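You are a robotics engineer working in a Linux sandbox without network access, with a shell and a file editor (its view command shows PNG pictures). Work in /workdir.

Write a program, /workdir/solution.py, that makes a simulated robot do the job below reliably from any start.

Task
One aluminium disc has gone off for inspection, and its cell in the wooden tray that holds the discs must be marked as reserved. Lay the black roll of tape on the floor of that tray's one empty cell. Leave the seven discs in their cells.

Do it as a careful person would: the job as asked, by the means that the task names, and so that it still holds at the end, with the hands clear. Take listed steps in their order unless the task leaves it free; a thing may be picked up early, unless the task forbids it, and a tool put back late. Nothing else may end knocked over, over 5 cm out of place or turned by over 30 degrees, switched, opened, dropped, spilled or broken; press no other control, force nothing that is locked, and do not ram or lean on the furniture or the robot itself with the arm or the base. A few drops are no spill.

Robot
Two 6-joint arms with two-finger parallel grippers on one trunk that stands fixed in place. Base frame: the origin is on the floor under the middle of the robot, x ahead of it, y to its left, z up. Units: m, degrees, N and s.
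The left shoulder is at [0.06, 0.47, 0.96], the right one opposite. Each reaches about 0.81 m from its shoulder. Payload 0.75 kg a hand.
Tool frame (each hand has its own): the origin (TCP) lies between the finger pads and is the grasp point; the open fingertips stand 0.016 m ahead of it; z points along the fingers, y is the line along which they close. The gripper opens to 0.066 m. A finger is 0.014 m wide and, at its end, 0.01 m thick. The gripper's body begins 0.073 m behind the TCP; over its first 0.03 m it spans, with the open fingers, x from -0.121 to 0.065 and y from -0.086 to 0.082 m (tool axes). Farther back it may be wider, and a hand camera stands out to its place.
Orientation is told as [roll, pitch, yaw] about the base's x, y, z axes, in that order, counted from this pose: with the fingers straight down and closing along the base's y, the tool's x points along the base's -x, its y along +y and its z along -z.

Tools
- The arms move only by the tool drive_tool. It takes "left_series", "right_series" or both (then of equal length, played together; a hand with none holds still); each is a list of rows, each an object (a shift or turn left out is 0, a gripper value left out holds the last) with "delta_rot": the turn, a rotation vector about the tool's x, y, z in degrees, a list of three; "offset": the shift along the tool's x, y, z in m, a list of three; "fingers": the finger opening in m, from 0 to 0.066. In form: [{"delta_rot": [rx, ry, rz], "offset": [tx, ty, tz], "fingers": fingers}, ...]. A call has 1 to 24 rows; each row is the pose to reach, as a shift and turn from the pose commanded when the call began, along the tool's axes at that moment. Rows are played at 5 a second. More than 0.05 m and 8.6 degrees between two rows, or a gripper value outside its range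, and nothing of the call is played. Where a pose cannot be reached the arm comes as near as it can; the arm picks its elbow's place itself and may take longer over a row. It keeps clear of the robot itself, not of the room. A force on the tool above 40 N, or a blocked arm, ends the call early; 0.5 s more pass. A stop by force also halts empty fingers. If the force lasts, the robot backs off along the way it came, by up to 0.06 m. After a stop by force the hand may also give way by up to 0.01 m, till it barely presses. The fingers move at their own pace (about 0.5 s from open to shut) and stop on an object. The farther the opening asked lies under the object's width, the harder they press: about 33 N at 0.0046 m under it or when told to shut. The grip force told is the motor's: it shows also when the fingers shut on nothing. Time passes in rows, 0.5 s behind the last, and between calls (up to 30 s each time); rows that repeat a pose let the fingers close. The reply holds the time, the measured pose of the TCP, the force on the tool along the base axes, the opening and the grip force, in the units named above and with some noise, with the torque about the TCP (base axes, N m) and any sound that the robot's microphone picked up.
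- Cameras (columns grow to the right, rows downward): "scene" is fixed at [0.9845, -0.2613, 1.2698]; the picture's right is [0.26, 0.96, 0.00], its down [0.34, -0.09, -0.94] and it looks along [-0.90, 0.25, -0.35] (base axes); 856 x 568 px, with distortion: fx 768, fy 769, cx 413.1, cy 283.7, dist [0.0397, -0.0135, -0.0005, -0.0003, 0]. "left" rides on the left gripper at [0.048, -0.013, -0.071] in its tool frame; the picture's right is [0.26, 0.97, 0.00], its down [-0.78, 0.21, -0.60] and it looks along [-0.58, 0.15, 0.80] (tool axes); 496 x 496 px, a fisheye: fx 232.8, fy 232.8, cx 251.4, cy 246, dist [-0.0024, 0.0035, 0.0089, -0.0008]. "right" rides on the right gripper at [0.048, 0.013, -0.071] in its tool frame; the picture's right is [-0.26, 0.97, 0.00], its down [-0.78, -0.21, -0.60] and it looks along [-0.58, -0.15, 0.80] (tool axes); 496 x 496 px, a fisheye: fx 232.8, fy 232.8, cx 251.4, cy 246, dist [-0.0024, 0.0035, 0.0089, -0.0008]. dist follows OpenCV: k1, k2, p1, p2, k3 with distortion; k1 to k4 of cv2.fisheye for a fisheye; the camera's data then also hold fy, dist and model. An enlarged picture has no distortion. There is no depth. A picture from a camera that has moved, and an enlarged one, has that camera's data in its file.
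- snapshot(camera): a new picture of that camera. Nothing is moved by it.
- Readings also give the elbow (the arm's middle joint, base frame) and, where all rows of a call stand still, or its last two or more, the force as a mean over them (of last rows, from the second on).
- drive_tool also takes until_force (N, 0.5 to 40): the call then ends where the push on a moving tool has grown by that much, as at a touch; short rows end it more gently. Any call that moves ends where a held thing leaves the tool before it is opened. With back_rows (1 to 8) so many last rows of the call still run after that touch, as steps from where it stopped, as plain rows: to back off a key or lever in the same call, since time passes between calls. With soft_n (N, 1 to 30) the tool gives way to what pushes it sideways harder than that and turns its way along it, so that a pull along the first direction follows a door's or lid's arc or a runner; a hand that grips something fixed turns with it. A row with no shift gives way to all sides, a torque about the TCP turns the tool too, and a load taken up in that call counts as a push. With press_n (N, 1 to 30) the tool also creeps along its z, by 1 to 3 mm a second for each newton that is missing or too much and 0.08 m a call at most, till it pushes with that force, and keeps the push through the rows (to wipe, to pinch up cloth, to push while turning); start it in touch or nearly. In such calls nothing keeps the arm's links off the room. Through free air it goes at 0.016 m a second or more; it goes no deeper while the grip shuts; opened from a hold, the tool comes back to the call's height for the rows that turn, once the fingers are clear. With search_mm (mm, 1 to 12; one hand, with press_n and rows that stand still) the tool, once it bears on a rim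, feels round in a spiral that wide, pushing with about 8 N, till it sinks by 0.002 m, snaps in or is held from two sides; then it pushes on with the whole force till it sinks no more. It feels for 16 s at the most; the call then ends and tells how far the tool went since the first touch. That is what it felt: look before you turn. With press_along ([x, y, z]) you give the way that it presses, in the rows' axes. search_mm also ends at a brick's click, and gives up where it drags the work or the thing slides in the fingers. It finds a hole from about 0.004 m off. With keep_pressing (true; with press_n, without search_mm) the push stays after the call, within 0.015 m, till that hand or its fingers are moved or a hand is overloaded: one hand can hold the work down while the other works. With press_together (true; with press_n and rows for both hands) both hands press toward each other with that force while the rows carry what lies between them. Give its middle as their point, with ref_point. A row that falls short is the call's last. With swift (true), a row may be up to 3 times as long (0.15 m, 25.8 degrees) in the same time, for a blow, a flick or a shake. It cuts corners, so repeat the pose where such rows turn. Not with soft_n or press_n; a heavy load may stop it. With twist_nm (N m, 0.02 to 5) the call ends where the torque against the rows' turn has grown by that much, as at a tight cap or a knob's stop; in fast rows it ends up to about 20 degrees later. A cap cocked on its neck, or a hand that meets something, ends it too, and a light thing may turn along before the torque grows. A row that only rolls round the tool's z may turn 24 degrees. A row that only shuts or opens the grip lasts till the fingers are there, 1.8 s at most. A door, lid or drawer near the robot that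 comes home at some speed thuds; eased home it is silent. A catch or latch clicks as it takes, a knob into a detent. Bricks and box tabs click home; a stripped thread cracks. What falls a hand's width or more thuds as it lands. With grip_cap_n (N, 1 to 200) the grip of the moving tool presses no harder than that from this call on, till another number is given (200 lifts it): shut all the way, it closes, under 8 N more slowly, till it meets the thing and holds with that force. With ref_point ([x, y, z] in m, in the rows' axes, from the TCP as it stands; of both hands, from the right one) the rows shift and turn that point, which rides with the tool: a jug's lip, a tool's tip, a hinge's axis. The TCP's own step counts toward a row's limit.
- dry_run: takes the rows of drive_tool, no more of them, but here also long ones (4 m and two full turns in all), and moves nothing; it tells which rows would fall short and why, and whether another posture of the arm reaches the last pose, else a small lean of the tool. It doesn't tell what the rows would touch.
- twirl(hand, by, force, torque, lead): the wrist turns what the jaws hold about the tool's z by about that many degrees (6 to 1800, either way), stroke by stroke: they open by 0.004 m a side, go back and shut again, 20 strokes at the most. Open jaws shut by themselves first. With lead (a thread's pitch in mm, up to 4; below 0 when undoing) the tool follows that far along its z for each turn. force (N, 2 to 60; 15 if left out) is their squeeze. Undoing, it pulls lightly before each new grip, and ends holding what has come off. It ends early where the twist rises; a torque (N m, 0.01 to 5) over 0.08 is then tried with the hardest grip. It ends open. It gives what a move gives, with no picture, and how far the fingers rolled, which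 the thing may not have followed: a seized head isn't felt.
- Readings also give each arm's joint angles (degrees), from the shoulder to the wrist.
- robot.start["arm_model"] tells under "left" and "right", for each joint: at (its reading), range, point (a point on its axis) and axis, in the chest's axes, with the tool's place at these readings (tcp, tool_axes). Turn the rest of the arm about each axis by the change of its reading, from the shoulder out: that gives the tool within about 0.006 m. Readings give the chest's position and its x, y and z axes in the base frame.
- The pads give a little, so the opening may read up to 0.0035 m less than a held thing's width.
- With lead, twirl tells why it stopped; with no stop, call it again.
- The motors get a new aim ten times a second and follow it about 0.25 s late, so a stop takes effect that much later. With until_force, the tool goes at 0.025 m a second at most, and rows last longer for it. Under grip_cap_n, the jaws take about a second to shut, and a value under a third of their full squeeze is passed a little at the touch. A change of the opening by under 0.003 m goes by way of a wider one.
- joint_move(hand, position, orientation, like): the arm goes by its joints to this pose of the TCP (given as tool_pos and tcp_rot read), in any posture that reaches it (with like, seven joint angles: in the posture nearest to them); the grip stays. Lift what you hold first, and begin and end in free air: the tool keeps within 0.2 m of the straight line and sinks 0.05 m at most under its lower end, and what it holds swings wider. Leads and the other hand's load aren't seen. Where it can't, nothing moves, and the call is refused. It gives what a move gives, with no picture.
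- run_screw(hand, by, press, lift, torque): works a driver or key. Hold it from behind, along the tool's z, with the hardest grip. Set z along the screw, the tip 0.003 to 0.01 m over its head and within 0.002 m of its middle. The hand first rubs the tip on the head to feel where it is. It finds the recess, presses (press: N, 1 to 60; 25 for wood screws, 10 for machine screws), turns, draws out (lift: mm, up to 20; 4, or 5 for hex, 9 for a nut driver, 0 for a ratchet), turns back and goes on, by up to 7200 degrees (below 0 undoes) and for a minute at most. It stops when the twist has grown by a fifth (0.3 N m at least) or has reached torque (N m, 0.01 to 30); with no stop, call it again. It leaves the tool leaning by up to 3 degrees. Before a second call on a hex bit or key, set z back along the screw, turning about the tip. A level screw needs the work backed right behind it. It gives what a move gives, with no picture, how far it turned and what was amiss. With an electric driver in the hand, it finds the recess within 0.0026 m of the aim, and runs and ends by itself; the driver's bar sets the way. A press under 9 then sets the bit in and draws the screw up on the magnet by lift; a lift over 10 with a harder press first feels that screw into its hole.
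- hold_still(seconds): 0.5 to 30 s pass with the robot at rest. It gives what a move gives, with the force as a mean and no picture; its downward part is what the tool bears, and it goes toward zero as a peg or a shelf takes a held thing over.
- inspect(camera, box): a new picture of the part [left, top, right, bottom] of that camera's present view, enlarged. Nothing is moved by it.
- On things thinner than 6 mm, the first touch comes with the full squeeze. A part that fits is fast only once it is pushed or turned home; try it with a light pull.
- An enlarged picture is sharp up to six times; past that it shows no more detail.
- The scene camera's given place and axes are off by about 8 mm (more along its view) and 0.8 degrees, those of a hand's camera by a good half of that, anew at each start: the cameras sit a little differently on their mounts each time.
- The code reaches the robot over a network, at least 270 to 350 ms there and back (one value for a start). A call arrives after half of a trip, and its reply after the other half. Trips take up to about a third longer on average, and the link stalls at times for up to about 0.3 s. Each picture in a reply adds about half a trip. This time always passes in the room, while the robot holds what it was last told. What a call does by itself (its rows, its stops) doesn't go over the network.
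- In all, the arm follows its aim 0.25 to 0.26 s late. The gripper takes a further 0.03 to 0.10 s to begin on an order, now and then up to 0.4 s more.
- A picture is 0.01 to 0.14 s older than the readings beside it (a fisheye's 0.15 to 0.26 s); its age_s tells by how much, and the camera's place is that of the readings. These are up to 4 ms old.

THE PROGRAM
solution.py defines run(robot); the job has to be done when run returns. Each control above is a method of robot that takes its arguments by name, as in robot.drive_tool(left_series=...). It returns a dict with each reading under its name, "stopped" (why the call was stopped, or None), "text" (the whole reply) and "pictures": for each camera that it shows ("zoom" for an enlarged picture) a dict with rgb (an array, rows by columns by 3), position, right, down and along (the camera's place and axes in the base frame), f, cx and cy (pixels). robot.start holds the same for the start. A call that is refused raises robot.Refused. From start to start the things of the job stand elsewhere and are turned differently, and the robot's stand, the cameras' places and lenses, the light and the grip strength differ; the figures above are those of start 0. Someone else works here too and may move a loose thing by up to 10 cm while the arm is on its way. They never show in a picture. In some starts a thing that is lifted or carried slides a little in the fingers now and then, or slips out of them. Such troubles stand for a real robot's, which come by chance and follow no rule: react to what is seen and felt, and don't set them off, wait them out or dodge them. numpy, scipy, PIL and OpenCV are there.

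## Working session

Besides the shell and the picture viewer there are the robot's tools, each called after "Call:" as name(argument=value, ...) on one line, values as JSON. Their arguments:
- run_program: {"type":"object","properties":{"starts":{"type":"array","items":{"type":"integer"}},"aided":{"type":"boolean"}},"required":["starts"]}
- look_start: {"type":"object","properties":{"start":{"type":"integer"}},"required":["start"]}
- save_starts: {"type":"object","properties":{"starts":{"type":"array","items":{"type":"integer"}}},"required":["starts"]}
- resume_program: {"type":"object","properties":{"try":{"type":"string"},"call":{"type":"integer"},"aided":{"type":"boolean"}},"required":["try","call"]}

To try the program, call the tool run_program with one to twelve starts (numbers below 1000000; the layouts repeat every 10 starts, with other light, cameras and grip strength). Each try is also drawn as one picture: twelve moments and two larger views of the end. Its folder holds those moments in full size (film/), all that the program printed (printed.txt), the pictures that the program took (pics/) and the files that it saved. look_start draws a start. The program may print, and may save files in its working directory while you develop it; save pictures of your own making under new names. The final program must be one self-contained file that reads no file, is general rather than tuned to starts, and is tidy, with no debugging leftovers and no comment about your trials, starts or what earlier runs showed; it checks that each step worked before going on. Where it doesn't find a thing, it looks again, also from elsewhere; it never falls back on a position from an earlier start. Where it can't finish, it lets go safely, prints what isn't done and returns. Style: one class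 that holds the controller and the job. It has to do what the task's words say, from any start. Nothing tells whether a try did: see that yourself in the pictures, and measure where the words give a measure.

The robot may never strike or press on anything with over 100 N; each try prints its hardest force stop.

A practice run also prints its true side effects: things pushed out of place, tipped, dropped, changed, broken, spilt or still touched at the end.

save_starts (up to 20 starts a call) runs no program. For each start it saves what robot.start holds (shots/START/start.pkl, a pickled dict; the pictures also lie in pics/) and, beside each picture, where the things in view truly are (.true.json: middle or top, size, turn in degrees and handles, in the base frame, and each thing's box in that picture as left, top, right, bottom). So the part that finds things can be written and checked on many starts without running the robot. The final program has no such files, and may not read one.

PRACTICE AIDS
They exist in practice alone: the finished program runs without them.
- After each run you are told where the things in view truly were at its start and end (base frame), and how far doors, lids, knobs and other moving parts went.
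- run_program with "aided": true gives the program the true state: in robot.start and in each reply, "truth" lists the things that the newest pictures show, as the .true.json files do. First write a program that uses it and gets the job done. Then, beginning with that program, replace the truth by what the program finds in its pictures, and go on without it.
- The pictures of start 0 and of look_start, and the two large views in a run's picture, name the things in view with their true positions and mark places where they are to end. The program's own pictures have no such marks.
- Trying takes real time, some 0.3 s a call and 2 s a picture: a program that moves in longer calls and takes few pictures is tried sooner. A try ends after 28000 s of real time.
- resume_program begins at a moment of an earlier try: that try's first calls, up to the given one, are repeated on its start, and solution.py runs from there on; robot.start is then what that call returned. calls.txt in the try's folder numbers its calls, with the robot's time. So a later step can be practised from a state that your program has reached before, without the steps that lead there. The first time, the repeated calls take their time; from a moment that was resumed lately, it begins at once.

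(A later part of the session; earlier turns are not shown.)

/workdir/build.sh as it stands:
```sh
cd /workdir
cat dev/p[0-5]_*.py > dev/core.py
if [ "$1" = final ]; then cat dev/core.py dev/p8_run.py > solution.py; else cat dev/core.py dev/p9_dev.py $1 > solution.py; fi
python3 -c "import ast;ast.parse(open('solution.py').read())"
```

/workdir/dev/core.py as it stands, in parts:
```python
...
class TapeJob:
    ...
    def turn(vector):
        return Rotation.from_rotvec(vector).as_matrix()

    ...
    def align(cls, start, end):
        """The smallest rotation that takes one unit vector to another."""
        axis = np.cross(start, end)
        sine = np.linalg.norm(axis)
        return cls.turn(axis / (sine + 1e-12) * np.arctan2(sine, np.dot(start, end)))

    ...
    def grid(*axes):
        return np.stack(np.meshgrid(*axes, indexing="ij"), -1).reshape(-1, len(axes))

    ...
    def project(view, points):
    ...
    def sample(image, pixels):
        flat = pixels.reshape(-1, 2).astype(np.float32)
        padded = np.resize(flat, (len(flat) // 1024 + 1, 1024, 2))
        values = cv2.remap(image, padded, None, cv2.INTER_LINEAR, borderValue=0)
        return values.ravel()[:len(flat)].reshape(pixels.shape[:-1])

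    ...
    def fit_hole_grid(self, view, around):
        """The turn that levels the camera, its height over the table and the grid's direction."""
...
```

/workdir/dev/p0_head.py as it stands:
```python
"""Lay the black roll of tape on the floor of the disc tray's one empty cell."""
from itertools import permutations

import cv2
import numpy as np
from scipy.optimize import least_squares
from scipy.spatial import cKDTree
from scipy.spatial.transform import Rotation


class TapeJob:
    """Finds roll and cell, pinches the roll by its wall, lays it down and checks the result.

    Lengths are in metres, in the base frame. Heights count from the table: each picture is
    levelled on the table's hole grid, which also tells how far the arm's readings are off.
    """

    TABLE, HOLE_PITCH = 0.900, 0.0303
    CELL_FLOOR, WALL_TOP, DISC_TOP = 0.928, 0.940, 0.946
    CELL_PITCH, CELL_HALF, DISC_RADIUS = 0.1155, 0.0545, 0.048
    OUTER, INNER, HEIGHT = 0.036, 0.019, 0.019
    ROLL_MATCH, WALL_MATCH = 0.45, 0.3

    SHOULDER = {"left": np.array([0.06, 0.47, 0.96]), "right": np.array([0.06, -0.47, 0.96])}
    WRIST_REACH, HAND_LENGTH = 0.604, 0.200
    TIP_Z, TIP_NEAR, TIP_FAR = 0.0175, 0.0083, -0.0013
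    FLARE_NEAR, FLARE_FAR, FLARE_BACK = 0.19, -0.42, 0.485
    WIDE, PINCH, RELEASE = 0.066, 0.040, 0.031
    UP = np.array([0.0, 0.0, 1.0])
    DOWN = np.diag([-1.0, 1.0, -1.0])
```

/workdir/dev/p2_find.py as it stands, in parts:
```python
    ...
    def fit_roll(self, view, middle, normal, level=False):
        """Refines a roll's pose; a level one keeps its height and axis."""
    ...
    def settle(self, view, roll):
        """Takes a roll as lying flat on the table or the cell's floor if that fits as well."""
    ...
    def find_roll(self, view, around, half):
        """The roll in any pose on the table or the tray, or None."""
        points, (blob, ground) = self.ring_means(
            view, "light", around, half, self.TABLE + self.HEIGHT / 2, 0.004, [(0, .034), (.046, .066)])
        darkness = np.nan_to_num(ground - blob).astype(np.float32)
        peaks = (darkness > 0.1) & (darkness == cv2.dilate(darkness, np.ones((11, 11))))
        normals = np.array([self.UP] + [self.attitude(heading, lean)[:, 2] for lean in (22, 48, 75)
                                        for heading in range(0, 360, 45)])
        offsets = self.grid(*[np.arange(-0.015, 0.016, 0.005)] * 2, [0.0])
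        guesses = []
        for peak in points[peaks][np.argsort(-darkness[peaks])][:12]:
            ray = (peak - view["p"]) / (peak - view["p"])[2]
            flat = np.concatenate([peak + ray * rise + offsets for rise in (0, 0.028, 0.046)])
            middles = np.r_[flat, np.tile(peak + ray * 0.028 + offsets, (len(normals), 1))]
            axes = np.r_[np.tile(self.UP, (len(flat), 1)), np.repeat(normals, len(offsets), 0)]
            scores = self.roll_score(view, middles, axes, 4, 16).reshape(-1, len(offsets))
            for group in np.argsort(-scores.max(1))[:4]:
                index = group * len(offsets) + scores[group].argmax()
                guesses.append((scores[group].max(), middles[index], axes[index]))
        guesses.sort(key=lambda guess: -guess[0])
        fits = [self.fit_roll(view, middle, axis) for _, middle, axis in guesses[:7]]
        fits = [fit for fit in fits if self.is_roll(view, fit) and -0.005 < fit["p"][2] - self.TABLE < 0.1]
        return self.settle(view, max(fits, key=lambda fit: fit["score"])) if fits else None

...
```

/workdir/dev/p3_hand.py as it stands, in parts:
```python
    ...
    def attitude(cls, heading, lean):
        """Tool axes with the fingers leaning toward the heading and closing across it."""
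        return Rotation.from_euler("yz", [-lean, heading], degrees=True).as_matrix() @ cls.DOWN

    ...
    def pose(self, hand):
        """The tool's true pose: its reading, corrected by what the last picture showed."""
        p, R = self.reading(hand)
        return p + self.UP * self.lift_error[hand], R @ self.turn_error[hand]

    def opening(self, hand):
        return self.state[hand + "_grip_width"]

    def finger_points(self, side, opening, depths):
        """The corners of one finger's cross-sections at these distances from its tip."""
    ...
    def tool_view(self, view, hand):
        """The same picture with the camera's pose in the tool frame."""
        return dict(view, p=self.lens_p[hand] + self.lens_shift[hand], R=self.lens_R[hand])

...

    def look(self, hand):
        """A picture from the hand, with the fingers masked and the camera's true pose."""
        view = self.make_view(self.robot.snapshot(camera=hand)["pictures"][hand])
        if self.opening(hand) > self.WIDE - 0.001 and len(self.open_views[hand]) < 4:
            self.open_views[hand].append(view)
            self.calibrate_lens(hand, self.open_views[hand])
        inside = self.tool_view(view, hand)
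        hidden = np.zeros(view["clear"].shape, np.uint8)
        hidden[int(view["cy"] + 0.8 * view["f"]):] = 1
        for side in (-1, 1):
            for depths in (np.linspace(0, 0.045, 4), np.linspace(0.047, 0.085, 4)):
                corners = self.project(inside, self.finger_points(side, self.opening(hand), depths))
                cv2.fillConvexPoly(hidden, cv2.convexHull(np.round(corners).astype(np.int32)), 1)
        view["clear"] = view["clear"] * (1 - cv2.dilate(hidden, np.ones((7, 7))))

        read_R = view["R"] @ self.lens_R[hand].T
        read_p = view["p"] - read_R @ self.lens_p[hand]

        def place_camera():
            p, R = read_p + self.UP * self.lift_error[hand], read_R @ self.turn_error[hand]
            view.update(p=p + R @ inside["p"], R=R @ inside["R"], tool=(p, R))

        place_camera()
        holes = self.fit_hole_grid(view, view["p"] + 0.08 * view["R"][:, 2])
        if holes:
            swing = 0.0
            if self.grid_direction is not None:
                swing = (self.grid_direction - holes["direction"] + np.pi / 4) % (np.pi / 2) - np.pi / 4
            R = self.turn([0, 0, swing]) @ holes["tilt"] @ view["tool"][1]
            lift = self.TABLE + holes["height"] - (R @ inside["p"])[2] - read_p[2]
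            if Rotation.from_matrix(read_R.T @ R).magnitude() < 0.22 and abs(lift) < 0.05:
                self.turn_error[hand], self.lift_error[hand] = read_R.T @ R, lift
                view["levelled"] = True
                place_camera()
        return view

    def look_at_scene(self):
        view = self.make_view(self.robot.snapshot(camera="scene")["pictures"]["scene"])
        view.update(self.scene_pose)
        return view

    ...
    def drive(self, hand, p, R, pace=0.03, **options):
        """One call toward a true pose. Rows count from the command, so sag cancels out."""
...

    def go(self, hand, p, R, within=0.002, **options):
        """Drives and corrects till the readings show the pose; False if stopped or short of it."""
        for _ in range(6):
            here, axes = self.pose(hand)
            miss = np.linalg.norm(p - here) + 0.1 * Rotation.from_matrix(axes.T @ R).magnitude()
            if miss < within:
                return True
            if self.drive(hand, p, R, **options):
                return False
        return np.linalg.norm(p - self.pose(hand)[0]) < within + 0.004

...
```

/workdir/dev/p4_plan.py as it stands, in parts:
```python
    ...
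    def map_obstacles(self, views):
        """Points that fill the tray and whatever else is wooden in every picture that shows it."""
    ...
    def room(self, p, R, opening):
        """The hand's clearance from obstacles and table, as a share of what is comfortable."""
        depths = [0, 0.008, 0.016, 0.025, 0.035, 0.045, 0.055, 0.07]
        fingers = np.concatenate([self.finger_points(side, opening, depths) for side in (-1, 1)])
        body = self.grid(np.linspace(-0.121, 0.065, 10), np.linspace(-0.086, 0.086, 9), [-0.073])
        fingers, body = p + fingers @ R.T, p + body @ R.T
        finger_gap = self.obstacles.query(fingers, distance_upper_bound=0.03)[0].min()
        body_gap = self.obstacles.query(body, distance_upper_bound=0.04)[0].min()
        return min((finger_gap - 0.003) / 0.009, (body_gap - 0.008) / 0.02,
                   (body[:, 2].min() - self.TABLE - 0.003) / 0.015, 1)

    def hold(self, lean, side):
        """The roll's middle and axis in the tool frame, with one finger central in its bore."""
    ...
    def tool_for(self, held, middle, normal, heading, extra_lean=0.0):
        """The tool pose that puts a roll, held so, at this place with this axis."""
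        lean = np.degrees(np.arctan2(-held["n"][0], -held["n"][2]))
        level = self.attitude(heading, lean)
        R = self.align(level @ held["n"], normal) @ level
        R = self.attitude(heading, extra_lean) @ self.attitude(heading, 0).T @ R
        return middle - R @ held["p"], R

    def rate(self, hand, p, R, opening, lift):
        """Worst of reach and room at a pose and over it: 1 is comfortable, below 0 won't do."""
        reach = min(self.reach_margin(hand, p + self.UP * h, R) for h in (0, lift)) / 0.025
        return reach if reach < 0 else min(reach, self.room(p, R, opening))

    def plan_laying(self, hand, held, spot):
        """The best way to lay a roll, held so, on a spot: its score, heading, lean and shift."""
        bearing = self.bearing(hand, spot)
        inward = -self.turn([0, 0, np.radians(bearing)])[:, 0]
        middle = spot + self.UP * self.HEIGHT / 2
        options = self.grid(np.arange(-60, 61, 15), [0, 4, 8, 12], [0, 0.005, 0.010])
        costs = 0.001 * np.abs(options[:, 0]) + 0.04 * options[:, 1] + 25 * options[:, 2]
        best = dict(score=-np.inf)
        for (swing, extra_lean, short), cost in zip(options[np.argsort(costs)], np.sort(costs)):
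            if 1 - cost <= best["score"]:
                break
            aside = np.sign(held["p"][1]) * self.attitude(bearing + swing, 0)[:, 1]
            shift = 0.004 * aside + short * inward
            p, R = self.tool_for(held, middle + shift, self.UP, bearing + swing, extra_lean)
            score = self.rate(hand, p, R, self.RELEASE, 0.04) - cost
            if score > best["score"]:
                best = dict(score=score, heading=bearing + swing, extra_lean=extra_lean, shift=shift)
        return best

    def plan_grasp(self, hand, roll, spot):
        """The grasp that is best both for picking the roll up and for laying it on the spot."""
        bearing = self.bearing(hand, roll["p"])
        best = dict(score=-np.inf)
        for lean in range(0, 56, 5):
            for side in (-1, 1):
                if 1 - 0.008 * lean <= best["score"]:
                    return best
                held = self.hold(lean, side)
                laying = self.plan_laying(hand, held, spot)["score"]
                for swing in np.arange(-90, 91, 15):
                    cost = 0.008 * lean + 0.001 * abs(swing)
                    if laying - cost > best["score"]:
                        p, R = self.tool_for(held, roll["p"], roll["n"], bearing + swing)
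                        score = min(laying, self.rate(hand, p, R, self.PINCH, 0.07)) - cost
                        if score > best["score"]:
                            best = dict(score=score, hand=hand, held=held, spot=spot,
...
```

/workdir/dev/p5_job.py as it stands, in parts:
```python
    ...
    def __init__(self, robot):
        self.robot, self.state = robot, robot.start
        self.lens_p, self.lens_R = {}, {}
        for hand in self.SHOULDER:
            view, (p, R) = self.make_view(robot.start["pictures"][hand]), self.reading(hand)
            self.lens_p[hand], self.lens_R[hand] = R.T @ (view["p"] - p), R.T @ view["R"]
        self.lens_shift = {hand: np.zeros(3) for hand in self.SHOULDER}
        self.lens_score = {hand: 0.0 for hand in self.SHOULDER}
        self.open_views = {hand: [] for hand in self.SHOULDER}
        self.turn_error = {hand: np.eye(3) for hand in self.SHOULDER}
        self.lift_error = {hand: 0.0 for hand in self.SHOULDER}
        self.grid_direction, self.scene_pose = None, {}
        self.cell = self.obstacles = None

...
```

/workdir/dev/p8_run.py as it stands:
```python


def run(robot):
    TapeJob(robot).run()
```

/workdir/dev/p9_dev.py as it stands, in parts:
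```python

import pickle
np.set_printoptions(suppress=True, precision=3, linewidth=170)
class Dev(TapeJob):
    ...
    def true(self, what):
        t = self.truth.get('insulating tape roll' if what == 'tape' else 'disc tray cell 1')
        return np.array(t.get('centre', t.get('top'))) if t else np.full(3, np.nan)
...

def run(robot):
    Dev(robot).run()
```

```bash
cd /workdir && cp -r dev dev_bak1 && python3 - <<'E'
import re
s=open('dev/p0_head.py').read()
s=s.replace("    ROLL_MATCH, WALL_MATCH = 0.45, 0.3\n","    CARRY = 0.959\n    SEARCH_MATCH, TRACK_MATCH, WALL_MATCH = 0.58, 0.42, 0.3\n")
open('dev/p0_head.py','w').write(s)

s=open('dev/p2_find.py').read()
a=s.index("        fits = [fit for fit in fits if self.is_roll")
s=s[:a]+'''        fits = [fit for fit in fits if self.is_roll(view, fit, self.SEARCH_MATCH)
                and -0.005 < fit["p"][2] - self.TABLE < 0.1]
        return self.settle(view, max(fits, key=lambda fit: fit["score"])) if fits else None

    def is_roll(self, view, roll, match):
        """Whether a fit has the edges and the plain face of the roll."""
        face = roll["n"] * np.sign((view["p"] - roll["p"]) @ roll["n"]) * self.HEIGHT / 2
        pixels = self.project(view, self.circle(roll, (self.OUTER + self.INNER) / 2) + face)
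        light = self.sample(view["light"], pixels)[self.sample(view["clear"], pixels) > 0.9]
        return roll["score"] > match and len(light) >= 6 and light.std() < 0.2

    def circle(self, roll, radius):
        angles = np.linspace(0, 2 * np.pi, 24, endpoint=False)
        out = np.c_[np.cos(angles), np.sin(angles), 0 * angles]
        return roll["p"] + radius * out @ self.align(self.UP, roll["n"]).T
'''
open('dev/p2_find.py','w').write(s)

s=open('dev/p3_hand.py').read()
a=s.index("        hidden = np.zeros(view[\"clear\"].shape, np.uint8)"); b=s.index("        read_R = view")
s=s[:a]+'''        view["clear"][int(view["cy"] + 0.8 * view["f"]):] = 0
        for side in (-1, 1):
            for depths in (np.linspace(0, 0.045, 4), np.linspace(0.047, 0.085, 4)):
                self.hide(inside, self.finger_points(side, self.opening(hand), depths))

'''+s[b:]
s=s.replace('''    def look(self, hand):''','''    def hide(self, view, points):
        """Marks the part of a picture that these points enclose as out of sight."""
        outline = cv2.convexHull(np.round(self.project(view, points)).astype(np.int32))
        cv2.fillConvexPoly(view["clear"], outline, 0)
        cv2.polylines(view["clear"], [outline], True, 0, 6)

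    def look(self, hand):''')
s=s.replace('''                view["levelled"] = True
                place_camera()
''','''                place_camera()
                rays = holes["rays"] @ (self.turn([0, 0, swing]) @ holes["tilt"]).T
                view.update(levelled=True, holes=view["p"] - rays * holes["height"] / rays[:, 2:])
''')
a=s.index("    def go(self")
s=s[:a]+'''    def go(self, hand, p, R, within=0.002, pace=0.03):
        """Drives and corrects till the readings show the pose; False if stopped or short of it."""
        lead = np.zeros(3)
        for _ in range(7):
            here, axes = self.pose(hand)
            miss = np.linalg.norm(p - here) + 0.1 * Rotation.from_matrix(axes.T @ R).magnitude()
            if miss < within or np.linalg.norm(lead) > 0.045:
                break
            if self.drive(hand, p, R, pace):
                return False
            if miss < 0.5:
                lead += p - self.pose(hand)[0]
        return np.linalg.norm(p - self.pose(hand)[0]) < within + 0.004

    def lower(self, hand, p, R, axis):
        """Comes down on a pose in short steps till it is there or bears; tells what is left."""
        free = None
        for _ in range(14):
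            left = (self.pose(hand)[0] - p) @ axis
            if left < 0.001 or self.drive(hand, p + axis * max(left - 0.005, -0.001), R, 0.004):
                break
            push = np.array(self.state[hand + "_contact_force"]) @ axis
            gained = left - (self.pose(hand)[0] - p) @ axis
            if push > (18 if free is None else max(free, 4) + 7):
                break
            if gained > 0.003:
                free = push if free is None else min(free, push)
        return (self.pose(hand)[0] - p) @ axis

    def set_fingers(self, hand, opening):
        rows = [dict(fingers=float(opening))] * 2
        self.state = self.robot.drive_tool(**{hand + "_series": rows})

    def reach_margin(self, hand, p, R):
        """How far the wrist stays inside the arm's reach at a true pose of the tool."""
        wrist = p - self.UP * self.lift_error[hand] - self.HAND_LENGTH * R @ self.turn_error[hand][2]
        return self.WRIST_REACH - np.linalg.norm(wrist - self.SHOULDER[hand])

    def reachable(self, hand, p, R):
        """The place, drawn level toward the shoulder as far as the arm's reach asks."""
        inward = self.attitude(self.bearing(hand, p), 0)[:, 0]
        for _ in range(4):
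            p = p + inward * max(0.004 - self.reach_margin(hand, p, R), 0)
        return p

    def rise(self, hand, height):
        p, R = self.pose(hand)
        if p[2] > height - 0.004:
            return True
        return self.go(hand, self.reachable(hand, np.r_[p[:2], height], R), R, 0.005, 0.015)

    def travel(self, hand, p, R, height, within=0.002):
        """Goes to a pose no lower than this height, and higher if something is in the way."""
        here, axes = self.pose(hand)
        if np.linalg.norm((p - here)[:2]) > 0.02:
            spin = Rotation.from_matrix(R @ axes.T).as_rotvec()
            for height in height + np.arange(0, 0.16, 0.05):
                start, end = (np.r_[place[:2], max(place[2], height)] for place in (here, p))
                if all(self.room(start + share * (end - start), self.turn(share * spin) @ axes,
                                 self.opening(hand)) > 0 for share in np.linspace(0.15, 0.85, 5)):
                    break
            if not (self.rise(hand, height)
                    and self.go(hand, self.reachable(hand, end, R), R, 0.02)):
                return False
        return self.go(hand, p, R, within)

    def park(self, hand):
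        """Takes an arm up and back to its own side."""
        rest = np.array([0.28, np.sign(self.SHOULDER[hand][1]) * 0.37, self.TABLE + 0.30])
        return self.travel(hand, rest, self.attitude(self.bearing(hand, rest), 0), self.TABLE + 0.13, 0.03)

    def take_hand(self, hand):
        """Makes this hand the working one, with the other out of its way."""
        if hand != self.hand:
            self.park("left" if hand == "right" else "right")
            self.hand = hand

    def view_from(self, target, distance, swing=0.0):
        """Looks at a place from as nearly straight above as the working arm can."""
        hand = self.hand
        for lean in range(0, 55, 5):
            R = self.attitude(self.bearing(hand, target) + swing, lean)
            p = target - distance * R[:, 2] - R @ self.lens_p[hand]
            if self.reach_margin(hand, p, R) > 0.02:
                break
        for p in p + self.UP * np.arange(0, 0.16, 0.03)[:, None]:
            p = self.reachable(hand, p, R)
            if self.room(p, R, self.WIDE) > 0.9:
                break
        self.travel(hand, p, R, self.DISC_TOP + 0.07, 0.012)
        return self.look(hand)

    def sweep(self):
        """Pictures of the whole bench from high up, each with the place that it looks at."""
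        for hand in sorted(self.SHOULDER, key=lambda hand: hand != self.hand):
            self.take_hand(hand)
            for heading in np.array([-65, -40, -10, 25]) * np.sign(self.SHOULDER[hand][1]):
                ahead = -self.attitude(heading, 0)[:, 0]
                p = np.r_[(self.SHOULDER[hand] + 0.42 * ahead)[:2], self.TABLE + 0.24]
                self.travel(hand, p, self.attitude(heading, 20), p[2], 0.02)
                yield self.look(hand), p + 0.08 * ahead
'''
open('dev/p3_hand.py','w').write(s)

s=open('dev/p4_plan.py').read()
s=s.replace('''        depths = [0, 0.008''','''        if self.obstacles is None:
            return 1
        depths = [0, 0.008''')
a=s.index("    def rate(self")
s=s[:a]+'''    def rate(self, hand, p, R, opening, lift):
        """Worst of reach and room at a pose and over it: 1 is comfortable, below 0 won't do."""
        reach = min(self.reach_margin(hand, p + self.UP * h, R) for h in (0, lift)) / 0.015
        return reach if reach < 0 else min(reach, self.room(p, R, opening))

    def laying_pose(self, held, spot, way):
        """The tool pose at which a roll, held so and laid in this way, touches down on a spot."""
        slant = np.radians(abs(way["extra_lean"]))
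        middle = spot + way["shift"] + self.UP * (self.HEIGHT / 2 * np.cos(slant) + self.OUTER * np.sin(slant))
        return self.tool_for(held, middle, self.UP, way["heading"], way["extra_lean"])

    def plan_laying(self, hand, held, spot, extra_leans=(0, 4, 8)):
        """The best way to lay a roll, held so, on a spot, or None."""
        bearing = self.bearing(hand, spot)
        inward = self.attitude(bearing, 0)[:, 0]
        options = self.grid(np.arange(-60, 61, 15), extra_leans, [0, 0.004, 0.008], [0, 0.004])
        costs = np.abs(options) @ [0.001, 0.02, 25, 15]
        best, bar = None, -np.inf
        for (swing, extra_lean, short, aside), cost in zip(options[np.argsort(costs)], np.sort(costs)):
            if 1 - cost <= bar:
                break
            across = np.sign(held["p"][1]) * self.attitude(bearing + swing, 0)[:, 1]
            way = dict(heading=bearing + swing, extra_lean=extra_lean,
                       shift=short * inward - aside * across)
            rating = self.rate(hand, *self.laying_pose(held, spot, way), self.RELEASE, self.CARRY - spot[2])
            if rating >= 0 and rating - cost > bar:
                best, bar = dict(way, score=rating - cost), rating - cost
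        return best

    def plan_grasp(self, hand, roll, spot):
        """The grasp that is best both for picking the roll up and for laying it on the spot."""
        bearing = self.bearing(hand, roll["p"])
        lift = max(self.CARRY + self.HEIGHT / 2 - roll["p"][2], 0.03)
        best = dict(score=-np.inf)
        for lean in range(0, 56, 5):
            for side in (-1, 1):
                effort = 0.004 * lean + 0.0006 * max(lean - 35, 0) ** 2
                if 1 - effort <= best["score"]:
                    return best
                held = self.hold(lean, side)
                way = self.plan_laying(hand, held, spot)
                for swing in np.arange(-90, 91, 15) if way else []:
                    cost = effort + 0.001 * abs(swing) + 1 - way["score"]
                    if 1 - cost > best["score"]:
                        p, R = self.tool_for(held, roll["p"], roll["n"], bearing + swing)
                        rating = self.rate(hand, p, R, self.PINCH, lift)
                        if rating >= 0 and rating - cost > best["score"]:
                            best = dict(score=rating - cost, hand=hand, held=held, spot=spot,
                                        heading=bearing + swing)
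        return best

    def free_spot(self, views, near):
        """A bare place on the table, told by its holes, that is handy for the given shoulders."""
        spots = []
        for holes in (view["holes"] for view in views if view["levelled"]):
            around = cKDTree(holes).query_ball_point(holes, 2.3 * self.HOLE_PITCH, return_length=True)
            spots += list(holes[around >= 19])
        return min(spots, default=None,
                   key=lambda spot: max(abs(np.linalg.norm(spot - place) - 0.4) for place in near))

    def choose_plan(self, roll, views):
        """Straight to the cell if that is comfortable, else first to a better place on the table."""
        def best_for(spot):
            plans = [self.plan_grasp(hand, roll, spot) for hand in self.SHOULDER]
            return max(plans, key=lambda plan: plan["score"] + 0.1 * (plan.get("hand") == self.hand))

        plan = best_for(self.cell["p"])
        if plan["score"] < 0.1:
            spot = self.free_spot(views, [self.SHOULDER[self.nearest_hand(place["p"])] for place in (roll, self.cell)])
            if spot is not None and np.linalg.norm(spot - roll["p"]) > 0.04:
                plan = max(plan, best_for(spot), key=lambda plan: plan["score"])
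        return plan if "hand" in plan else None

    def nearest_hand(self, *places):
        return min(self.SHOULDER, key=lambda hand: np.linalg.norm(places - self.SHOULDER[hand], axis=1).max())
'''
open('dev/p4_plan.py','w').write(s)

s=open('dev/p5_job.py').read()
a=s.index("        self.cell = self.obstacles = None")
s=s[:a]+'''        self.hand = self.cell = self.obstacles = self.last_seen = None

    def first_sight(self):
        """Finds the cell, and if it can the roll, roughly; returns the levelled scene picture."""
        scene = self.look_at_scene()
        self.cell = self.find_cell(scene, [0.55, 0], 0.7)
        holes = self.fit_hole_grid(scene, self.cell["p"] if self.cell else [0.5, 0])
        if holes and holes["count"] >= 20:
            self.grid_direction = holes["direction"]
            self.scene_pose = dict(R=holes["tilt"] @ scene["R"],
                                   p=np.r_[scene["p"][:2], self.TABLE + holes["height"]])
            scene.update(self.scene_pose)
            self.cell = self.find_cell(scene, [0.55, 0], 0.7)
        if self.cell is None:
            cells = (self.find_cell(view, place, 0.4) for view, place in self.sweep())
            self.cell = next(filter(None, cells), None)
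        if self.cell:
            roll = self.find_roll(scene, self.cell["p"], 0.4)
            self.last_seen = roll["p"] if roll else None
        return scene

    def survey_cell(self):
        """Looks at the cell from the working hand. A new place counts once it is seen twice."""
        rival = None
        for swing in (0, 25, -25, 0):
            view = self.view_from((rival or self.cell)["p"], 0.24, swing)
            cell = self.find_cell(view, self.cell["p"], 0.4)
            if cell and any(np.linalg.norm(cell["p"] - known["p"]) < 0.04
                            for known in (self.cell, rival) if known):
                self.cell = cell
                break
            rival = cell or rival
        return view

    def roll_hints(self, survey):
        """Places where the roll may be, each costlier to come by than the one before."""
        roll = self.find_roll(survey, self.cell["p"], 0.3)
        if roll:
            yield roll["p"]
        if self.last_seen is not None:
            yield self.last_seen
        roll = self.find_roll(self.look_at_scene(), self.cell["p"], 0.45)
        if roll:
            yield roll["p"]
        yield self.cell["p"]
        for view, place in self.sweep():
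            roll = self.find_roll(view, place, 0.35)
            if roll:
                yield roll["p"]

    def locate_roll(self, survey):
        """The roll's pose from a picture taken close over it, and that picture."""
        for place in self.roll_hints(survey):
            if np.linalg.norm(place - self.SHOULDER[self.hand]) > 0.76:
                self.take_hand(self.nearest_hand(place))
            for swing in (0, 25, -25):
                view = self.view_from(place, 0.2, swing)
                roll = self.find_roll(view, place, 0.22)
                if roll and np.linalg.norm(roll["p"] - place) < 0.05:
                    self.last_seen = roll["p"]
                    return roll, view
                place = roll["p"] if roll else place
        return None, None

    def lies_in_cell(self, roll):
        offset = (roll["p"] - self.cell["p"]) @ self.turn([0, 0, self.cell["yaw"]])
        return (roll["level"] and abs(offset[2] - self.HEIGHT / 2) < 0.002
                and np.abs(offset[:2]).max() < self.CELL_HALF - self.OUTER)

    def holds_roll(self):
        return 0.011 < self.opening(self.hand) < 0.028

    def pick_up(self, plan, roll):
        """Closes in under the camera's eye and pinches the roll's wall; False if that fails."""
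        hand = self.hand
        self.set_fingers(hand, self.PINCH)
        for above in (0.06, 0.034, 0.021):
            p, R = self.tool_for(plan["held"], roll["p"], roll["n"], plan["heading"])
            if not self.travel(hand, self.reachable(hand, p + roll["n"] * above, R), R,
                               self.DISC_TOP + 0.05, 0.002 if above < 0.05 else 0.005):
                return False
            view = self.look(hand)
            seen = self.fit_roll(view, roll["p"], roll["n"], roll["level"])
            if not self.is_roll(view, seen, self.TRACK_MATCH) or np.linalg.norm(seen["p"] - roll["p"]) > 0.012:
                return False
            roll = seen
        p, R = self.tool_for(plan["held"], roll["p"], roll["n"], plan["heading"])
        if self.lower(hand, p, R, roll["n"]) > 0.006:
            return False
        self.set_fingers(hand, 0)
        return self.holds_roll()

    def see_hold(self, held):
        """How the roll sits in the fingers now, and the picture with the roll masked."""
        view = self.look(self.hand)
        inside = self.tool_view(view, self.hand)
        seen = self.fit_roll(inside, held["p"], held["n"])
        if seen["score"] > self.TRACK_MATCH:
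            held = seen
        rim = self.circle(held, self.OUTER + 0.002)
        self.hide(inside, np.r_[rim + held["n"] * self.HEIGHT / 2, rim - held["n"] * self.HEIGHT / 2])
        return held, view

    def lay_down(self, held, spot):
        """Carries the roll to a spot and lets it go there; False if it is lost or can't be laid."""
        hand = self.hand
        p, R = self.pose(hand)
        self.rise(hand, p[2] + max(self.CARRY + self.HEIGHT / 2 - (p + R @ held["p"])[2], 0.02))
        for above in (self.CARRY - spot[2], 0.02, None):
            p, R = self.pose(hand)
            self.last_seen = np.r_[(p + R @ held["p"])[:2], self.TABLE]
            if not self.holds_roll():
                return False
            held, view = self.see_hold(held)
            if above != self.CARRY - spot[2] and spot[2] > self.TABLE + 0.01:
                self.fit_walls(view, self.cell)
            way = self.plan_laying(hand, held, spot, (0, -4, 4, -8, 8, -14, 14, -22, 22))
            if way is None:
                return False
            p, R = self.laying_pose(held, spot, way)
            if above and not self.travel(hand, p + self.UP * above, R, p[2] + self.CARRY - spot[2]):
                return False
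        if self.lower(hand, p - self.UP * 0.003, R, self.UP) > 0.011:
            return False
        self.last_seen = spot
        return True

    def let_go(self):
        """Frees the roll, if it is in the fingers, and takes the hand up clear of it."""
        hand = self.hand
        if self.opening(hand) < self.RELEASE:
            self.set_fingers(hand, max(self.RELEASE, self.opening(hand) + 0.011))
        self.rise(hand, max(self.pose(hand)[0][2] + 0.03, self.DISC_TOP + 0.05))
        self.set_fingers(hand, self.WIDE)

    def do_job(self):
        """Returns what is left undone, or None."""
        scene = self.first_sight()
        if self.cell is None:
            return "the tray's empty cell was not found"
        places = [self.cell["p"]] + ([] if self.last_seen is None else [self.last_seen])
        self.take_hand(self.nearest_hand(*places))
        for attempts_left in range(8, -1, -1):
            survey = self.survey_cell()
            roll, view = self.locate_roll(survey)
            if roll is None:
                return "the roll of tape was not found"
            if self.lies_in_cell(roll):
                return None
            self.map_obstacles([scene, survey, view])
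            plan = self.choose_plan(roll, [survey, view])
            if plan is None or not attempts_left:
                break
            if plan["hand"] != self.hand:
                self.take_hand(plan["hand"])
                continue
            if self.pick_up(plan, roll):
                self.lay_down(plan["held"], plan["spot"])
            self.let_go()
        return "the roll of tape could not be laid in the empty cell"

    def run(self):
        undone = self.do_job()
        if self.hand:
            self.park(self.hand)
        print(f"Not done: {undone}." if undone else "Done: the roll lies in the empty cell.")
'''
open('dev/p5_job.py','w').write(s)

s=open('dev/p9_dev.py').read()
s=s.replace('''
def run(robot):''','''    def E(self, r, what='tape'):
        return None if not r else ((r['p'] - self.true(what)) * 1000).round(1)
    def find_roll(self, view, *a):
        r = super().find_roll(view, *a)
        print('FIND roll', view['model'], r and (r['p'], 'err', self.E(r), 'sc', round(float(r['score']), 2), r['level'], r['n']))
        return r
    def find_cell(self, view, *a):
        r = super().find_cell(view, *a)
        print('FIND cell', view['model'], r and (r['p'], 'err', self.E(r, 'cell'), 'sc', round(float(r['score']), 2), len(r['places'])))
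        return r
    def is_roll(self, view, r, match):
        ok = super().is_roll(view, r, match)
        if match == self.TRACK_MATCH: print('TRACK', ok, r['p'], self.E(r), round(float(r['score']), 2))
        return ok
    def fit_walls(self, view, cell):
        r = super().fit_walls(view, cell)
        print('WALLS', ((r['p'] - cell['p']) * 1000).round(1), 'err', self.E(r, 'cell'), round(float(r['score']), 2))
        return r
    def see_hold(self, held):
        h, v = super().see_hold(held)
        p, R = v['tool']
        print('HOLD', (h['p'] * 1000).round(1), 'was', (held['p'] * 1000).round(1), 'lean', np.degrees(np.arctan2(-h['n'][0], -h['n'][2])).round(1), 'side', np.degrees(np.arcsin(h['n'][1])).round(1), 'sc', round(float(h.get('score', 0)), 2), 'err', self.E(dict(p=p + R @ h['p'])), 'tilt', np.degrees(np.arccos((R @ h['n'])[2])).round(1))
        return h, v
    def choose_plan(self, roll, views):
        t = time.process_time(); p = super().choose_plan(roll, views)
        pickle.dump(dict(obs=self.obstacles.data, plan=p, roll=roll, cell=self.cell), open(f'plan{self.n:02d}.pkl', 'wb'))
        print('PLAN', p and (p['hand'], 'sc', round(float(p['score']), 2), 'lean', np.degrees(np.arctan2(-p['held']['n'][0], -p['held']['n'][2])).round(), 'side', np.sign(p['held']['p'][1]), 'swing', round(p['heading'] - self.bearing(p['hand'], roll['p'])), p['spot']), 'cpu', round(time.process_time() - t, 1))
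        return p
    def plan_laying(self, hand, held, spot, *a):
        w = super().plan_laying(hand, held, spot, *a)
        if a: print('WAY', w and (round(float(w['score']), 2), 'swing', round(w['heading'] - self.bearing(hand, spot)), 'extra', w['extra_lean'], w['shift'] * 1000))
        return w
    def lower(self, *a):
        r = super().lower(*a); print('LOWER left', round(r * 1000, 1)); return r
    def pick_up(self, *a):
        r = super().pick_up(*a); print('PICK', r, self.opening(self.hand)); return r
    def lay_down(self, *a):
        r = super().lay_down(*a); print('LAY', r, self.opening(self.hand)); return r
    def lies_in_cell(self, roll):
        r = super().lies_in_cell(roll); print('INCELL', r, ((roll['p'] - self.cell['p']) @ self.turn([0, 0, self.cell['yaw']]) * 1000).round(1)); return r

def run(robot):''').replace("import pickle\nnp.set_printoptions(suppress=True, precision=3, linewidth=170)","import pickle, time\nnp.set_printoptions(suppress=True, precision=3, linewidth=170, legacy='1.25')")
open('dev/p9_dev.py','w').write(s)
E
grep -n "side \* 0.0245" dev/p4_plan.py; sh build.sh
```

```text
51:        middle = np.array([(rear + front) / 2, side * 0.0245, depth - self.HEIGHT / 2])
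```

```bash
cd /workdir && sed -i 's/shift=short \* inward - aside \* across/shift=short * inward + aside * across/' dev/p4_plan.py && sh build.sh
```

```text
(no output)
```

Call:
run_program(starts=[5,1], aided=true)

```text
start 5: the program ran to its end; ended at 98 s after 60 calls; force stops 0; side effects: none; picture: runs/006_start5/film.png
truly, at the start (base frame, m): insulating tape roll middle [0.546, 0.13, 0.909], turned 1.0 degrees; disc tray cell 1 top [0.606, -0.004, 0.928], turned -45.0 degrees; plywood disc middle [0.646, 0.25, 0.912], turned -45.0 degrees; aluminium disc middle [0.687, 0.078, 0.937], turned -5.0 degrees; aluminium disc middle [0.689, -0.087, 0.937], turned -45.0 degrees
truly, at the end (base frame, m): insulating tape roll middle [0.605, 0.003, 0.937], turned -26.0 degrees; disc tray cell 1 top [0.606, -0.003, 0.928], turned -45.0 degrees
 -3.] err [-0.2  0.4  2.9] 0.6 F [9.4, -7.1, 0.0] w 0.0184 
  drive #38 l 63.0 by [ 0. -0. -3.] err [-1.5  0.8  5.9] 0.4 F [-19.3, 14.0, -3.1] w 0.0184 
  drive #39 l 64.4 by [ 1. -1. -5.] err [1.3 1.  6.1] 0.6 F [-6.5, 5.3, 2.6] w 0.0184 
  drive #40 l 65.8 by [-1. -1. -5.] err [1.7 1.1 0.9] 0.4 F [-11.4, 9.3, 0.6] w 0.0184 
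  drive #41 l 67.1 by [-2. -1. -3.] err [1.6 0.3 3. ] 0.6 F [5.2, -3.4, 5.8] w 0.0184 
  drive #42 l 68.3 by [-2. -0. -3.] err [ 0.8 -0.4  3. ] 0.6 F [0.8, -0.8, 5.2] w 0.0184 
  drive #43 l 69.5 by [-1.  0. -3.] err [ 0.5 -0.5  3. ] 0.5 F [-6.2, 4.2, 4.4] w 0.0183 
  drive #44 l 70.8 by [-1.  1. -3.] err [ 0.3 -0.6  2.5] 0.5 F [18.0, -11.3, 9.7] w 0.0183 
  drive #45 l 72.0 by [-0.  1. -2.] err [ 0.3 -0.6  2.4] 0.5 F [14.4, -10.2, 10.0] w 0.0183 
  drive #46 l 73.3 by [-0.  1. -2.] err [ 0.  -0.5  2.4] 0.4 F [1.2, -2.3, 7.4] w 0.0183 
  drive #47 l 74.5 by [-0.  1. -2.] err [-0.5  0.3  2.2] 0.2 F [-2.3, 1.5, 7.9] w 0.0183 
  drive #48 l 75.7 by [ 0. -0. -2.] err [-0.8  0.4  2.3] 0.5 F [-0.4, -0.2, 10.4] w 0.0183 
LOWER left 1.3
LAY True 0.0183
  drive #50 l 78.7 by [ 0.  0. 45.] err [ -1.9   1.4 -25.7] 2.6 F [-16.7, 13.6, -4.0] w 0.0311 
  drive #51 l 80.2 by [ 2. -1. 26.] err [ -0.5  -0.6 -17.9] 1.5 F [6.2, -3.4, -3.6] w 0.0311 
  drive #52 l 81.7 by [ 0.  1. 18.] err [-0.2 -1.5 -3.4] 0.5 F [7.7, -7.0, -5.5] w 0.0311 
  drive #54 l 84.5 by [ 0.  0. 22.] err [-0.7  0.1 -1.3] 0.2 F [-0.8, -0.7, -8.0] w 0.0662 
  drive #55 l 86.3 by [-30.  72.  67.] err [1.1 1.8 8.1] 1.0 F [20.7, -15.3, 4.8] w 0.0662 
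LOOK v08 #56 left True tool [0.553 0.066 1.091] E [-0.2 -1.5  3.8] dz 5.3 lens [-0.   5.1 -2.3] 0.76 TAPE [0.605, 0.003, 0.937] 0
FIND cell fisheye (array([ 0.607, -0.001,  0.928]), 'err', array([1.3, 2.2, 0. ]), 'sc', 0.55, 7)
FIND roll fisheye (array([0.608, 0.006, 0.938]), 'err', array([2.7, 2.9, 0.5]), 'sc', 0.85, True, array([0., 0., 1.]))
  drive #57 l 90.3 by [ 19. -13. -28.] err [-4.8  3.1 19.4] 1.2 F [-19.8, 17.3, -8.9] w 0.0662 
  drive #58 l 91.6 by [  5.  -3. -19.] err [-1.  -1.5  0. ] 0.2 F [-19.1, 15.5, -8.5] w 0.0662 
LOOK v09 #59 left True tool [0.572 0.051 1.061] E [-0.5 -2.3  3.5] dz 3.1 lens [-0.1  5.1 -2.4] 0.77 TAPE [0.605, 0.003, 0.937] 0
FIND roll fisheye (array([0.609, 0.006, 0.938]), 'err', array([3.7, 2.9, 0.5]), 'sc', 0.83, True, array([0., 0., 1.]))
INCELL True [ 3.8 -5.7  9.5]
  drive #60 l 98.2 by [-292.  318.  139.] err [ 4.1 -1.1 -2.8] 0.7 F [8.3, -5.3, 8.4] w 0.0662 
Done: the roll lies in the empty cell.

start 1: the program ran to its end; ended at 248 s after 157 calls; force stops 0; side effects: none; picture: runs/006_start1/film.png
truly, at the start (base frame, m): insulating tape roll middle [0.399, 0.071, 0.909], turned -53.0 degrees; disc tray cell 1 top [0.555, -0.054, 0.928], turned -45.0 degrees; plywood disc middle [0.595, 0.2, 0.912], turned -45.0 degrees; aluminium disc middle [0.639, -0.138, 0.937], turned -45.0 degrees; aluminium disc middle [0.636, 0.027, 0.937], turned -5.0 degrees
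truly, at the end (base frame, m): insulating tape roll middle [0.552, -0.052, 0.937], turned 142.0 degrees; disc tray cell 1 top [0.555, -0.054, 0.928], turned -45.0 degrees
l 211.6 by [ 1. -0. -5.] err [-0.4 -0.2 10.8] 0.7 F [-12.6, 12.9, -4.7] w 0.0187 
  drive #136 l 213.0 by [ 0.  0. -5.] err [-0.3  0.5  8.1] 0.5 F [-23.6, 23.4, -6.9] w 0.0187 
  drive #137 l 214.4 by [ 0. -1. -5.] err [ 0.1 -0.1  0. ] 0.3 F [-22.1, 22.5, -6.7] w 0.0187 
  drive #138 l 215.8 by [-0.  0. -5.] err [-0.3 -0.9  2.8] 0.4 F [6.7, -6.1, 6.0] w 0.0187 
  drive #139 l 217.3 by [ 0.  1. -5.] err [-0.4 -0.8  1. ] 0.3 F [6.6, -6.3, 6.5] w 0.0187 
  drive #140 l 218.7 by [ 0.  1. -5.] err [-0.  -0.4  1.7] 0.2 F [1.1, -0.4, 4.9] w 0.0187 
  drive #141 l 220.1 by [ 0.  0. -5.] err [-0.2  0.4  0. ] 0.4 F [4.2, -3.4, 6.4] w 0.0187 
  drive #142 l 221.5 by [ 0. -0. -5.] err [ 0.3 -0.2 -4.6] 0.1 F [7.4, -7.0, 5.9] w 0.0187 
  drive #143 l 222.8 by [-0.  0. -3.] err [ 1.  -0.5  2.4] 0.4 F [13.6, -11.6, 8.1] w 0.0187 
  drive #144 l 224.0 by [-1.  0. -2.] err [ 1.  -0.7  2.1] 0.4 F [10.0, -9.2, 6.0] w 0.0187 
  drive #145 l 225.2 by [-1.  1. -2.] err [ 0.4 -0.8  0.8] 0.7 F [20.0, -20.5, 10.5] w 0.0187 
LOWER left -0.2
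LAY True 0.0187
  drive #147 l 228.9 by [ 0.  0. 42.] err [-1.7  1.6 -8.7] 1.4 F [-22.0, 20.6, -6.6] w 0.0308 
  drive #148 l 230.2 by [ 2. -2.  9.] err [0.7 0.5 3.6] 0.2 F [-23.7, 23.9, -6.7] w 0.0308 
  drive #150 l 233.0 by [ 0.  0. 20.] err [-1.2  0.7  3. ] 0.5 F [-23.8, 23.3, -7.5] w 0.0656 
  drive #151 l 234.8 by [-18.  75.  63.] err [  5.9  -3.  -18.3] 1.7 F [20.3, -18.8, 4.7] w 0.0656 
  drive #152 l 236.0 by [-6.  3. 18.] err [-0.6  0.9 -0.7] 0.4 F [19.9, -20.2, 7.5] w 0.0656 
LOOK v20 #153 left True tool [0.504 0.016 1.084] E [ 1.   0.6 -1.4] dz 1.9 lens [ 3.1  0.  -2.1] 0.76 TAPE [0.552, -0.052, 0.937] 0
FIND cell fisheye (array([ 0.553, -0.057,  0.928]), 'err', array([-2.5, -3. ,  0. ]), 'sc', 0.55, 7)
FIND roll fisheye (array([ 0.55 , -0.055,  0.938]), 'err', array([-2.2, -2.9,  0.5]), 'sc', 0.85, True, array([0., 0., 1.]))
  drive #154 l 240.1 by [ 17. -20. -20.] err [-5.   4.7 19.6] 1.2 F [-17.9, 18.3, -7.6] w 0.0656 
  drive #155 l 241.3 by [  5.  -5. -20.] err [-0.6 -0.8  0.3] 0.2 F [-16.6, 18.2, -6.2] w 0.0656 
LOOK v21 #156 left False tool [ 0.521 -0.005  1.065] E [ 1.   0.6 -1.4] dz 1.9 lens [ 3.2  0.  -2. ] 0.77 TAPE [0.552, -0.052, 0.937] 0
FIND roll fisheye (array([ 0.551, -0.055,  0.938]), 'err', array([-1.4, -3.1,  0.5]), 'sc', 0.84, True, array([0., 0., 1.]))
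INCELL True [2.7 0.1 9.5]
  drive #157 l 247.8 by [-240.  374.  136.] err [ 2.5 -2.3 -5.9] 1.1 F [8.8, -5.0, 7.0] w 0.0656 
Done: the roll lies in the empty cell.
```

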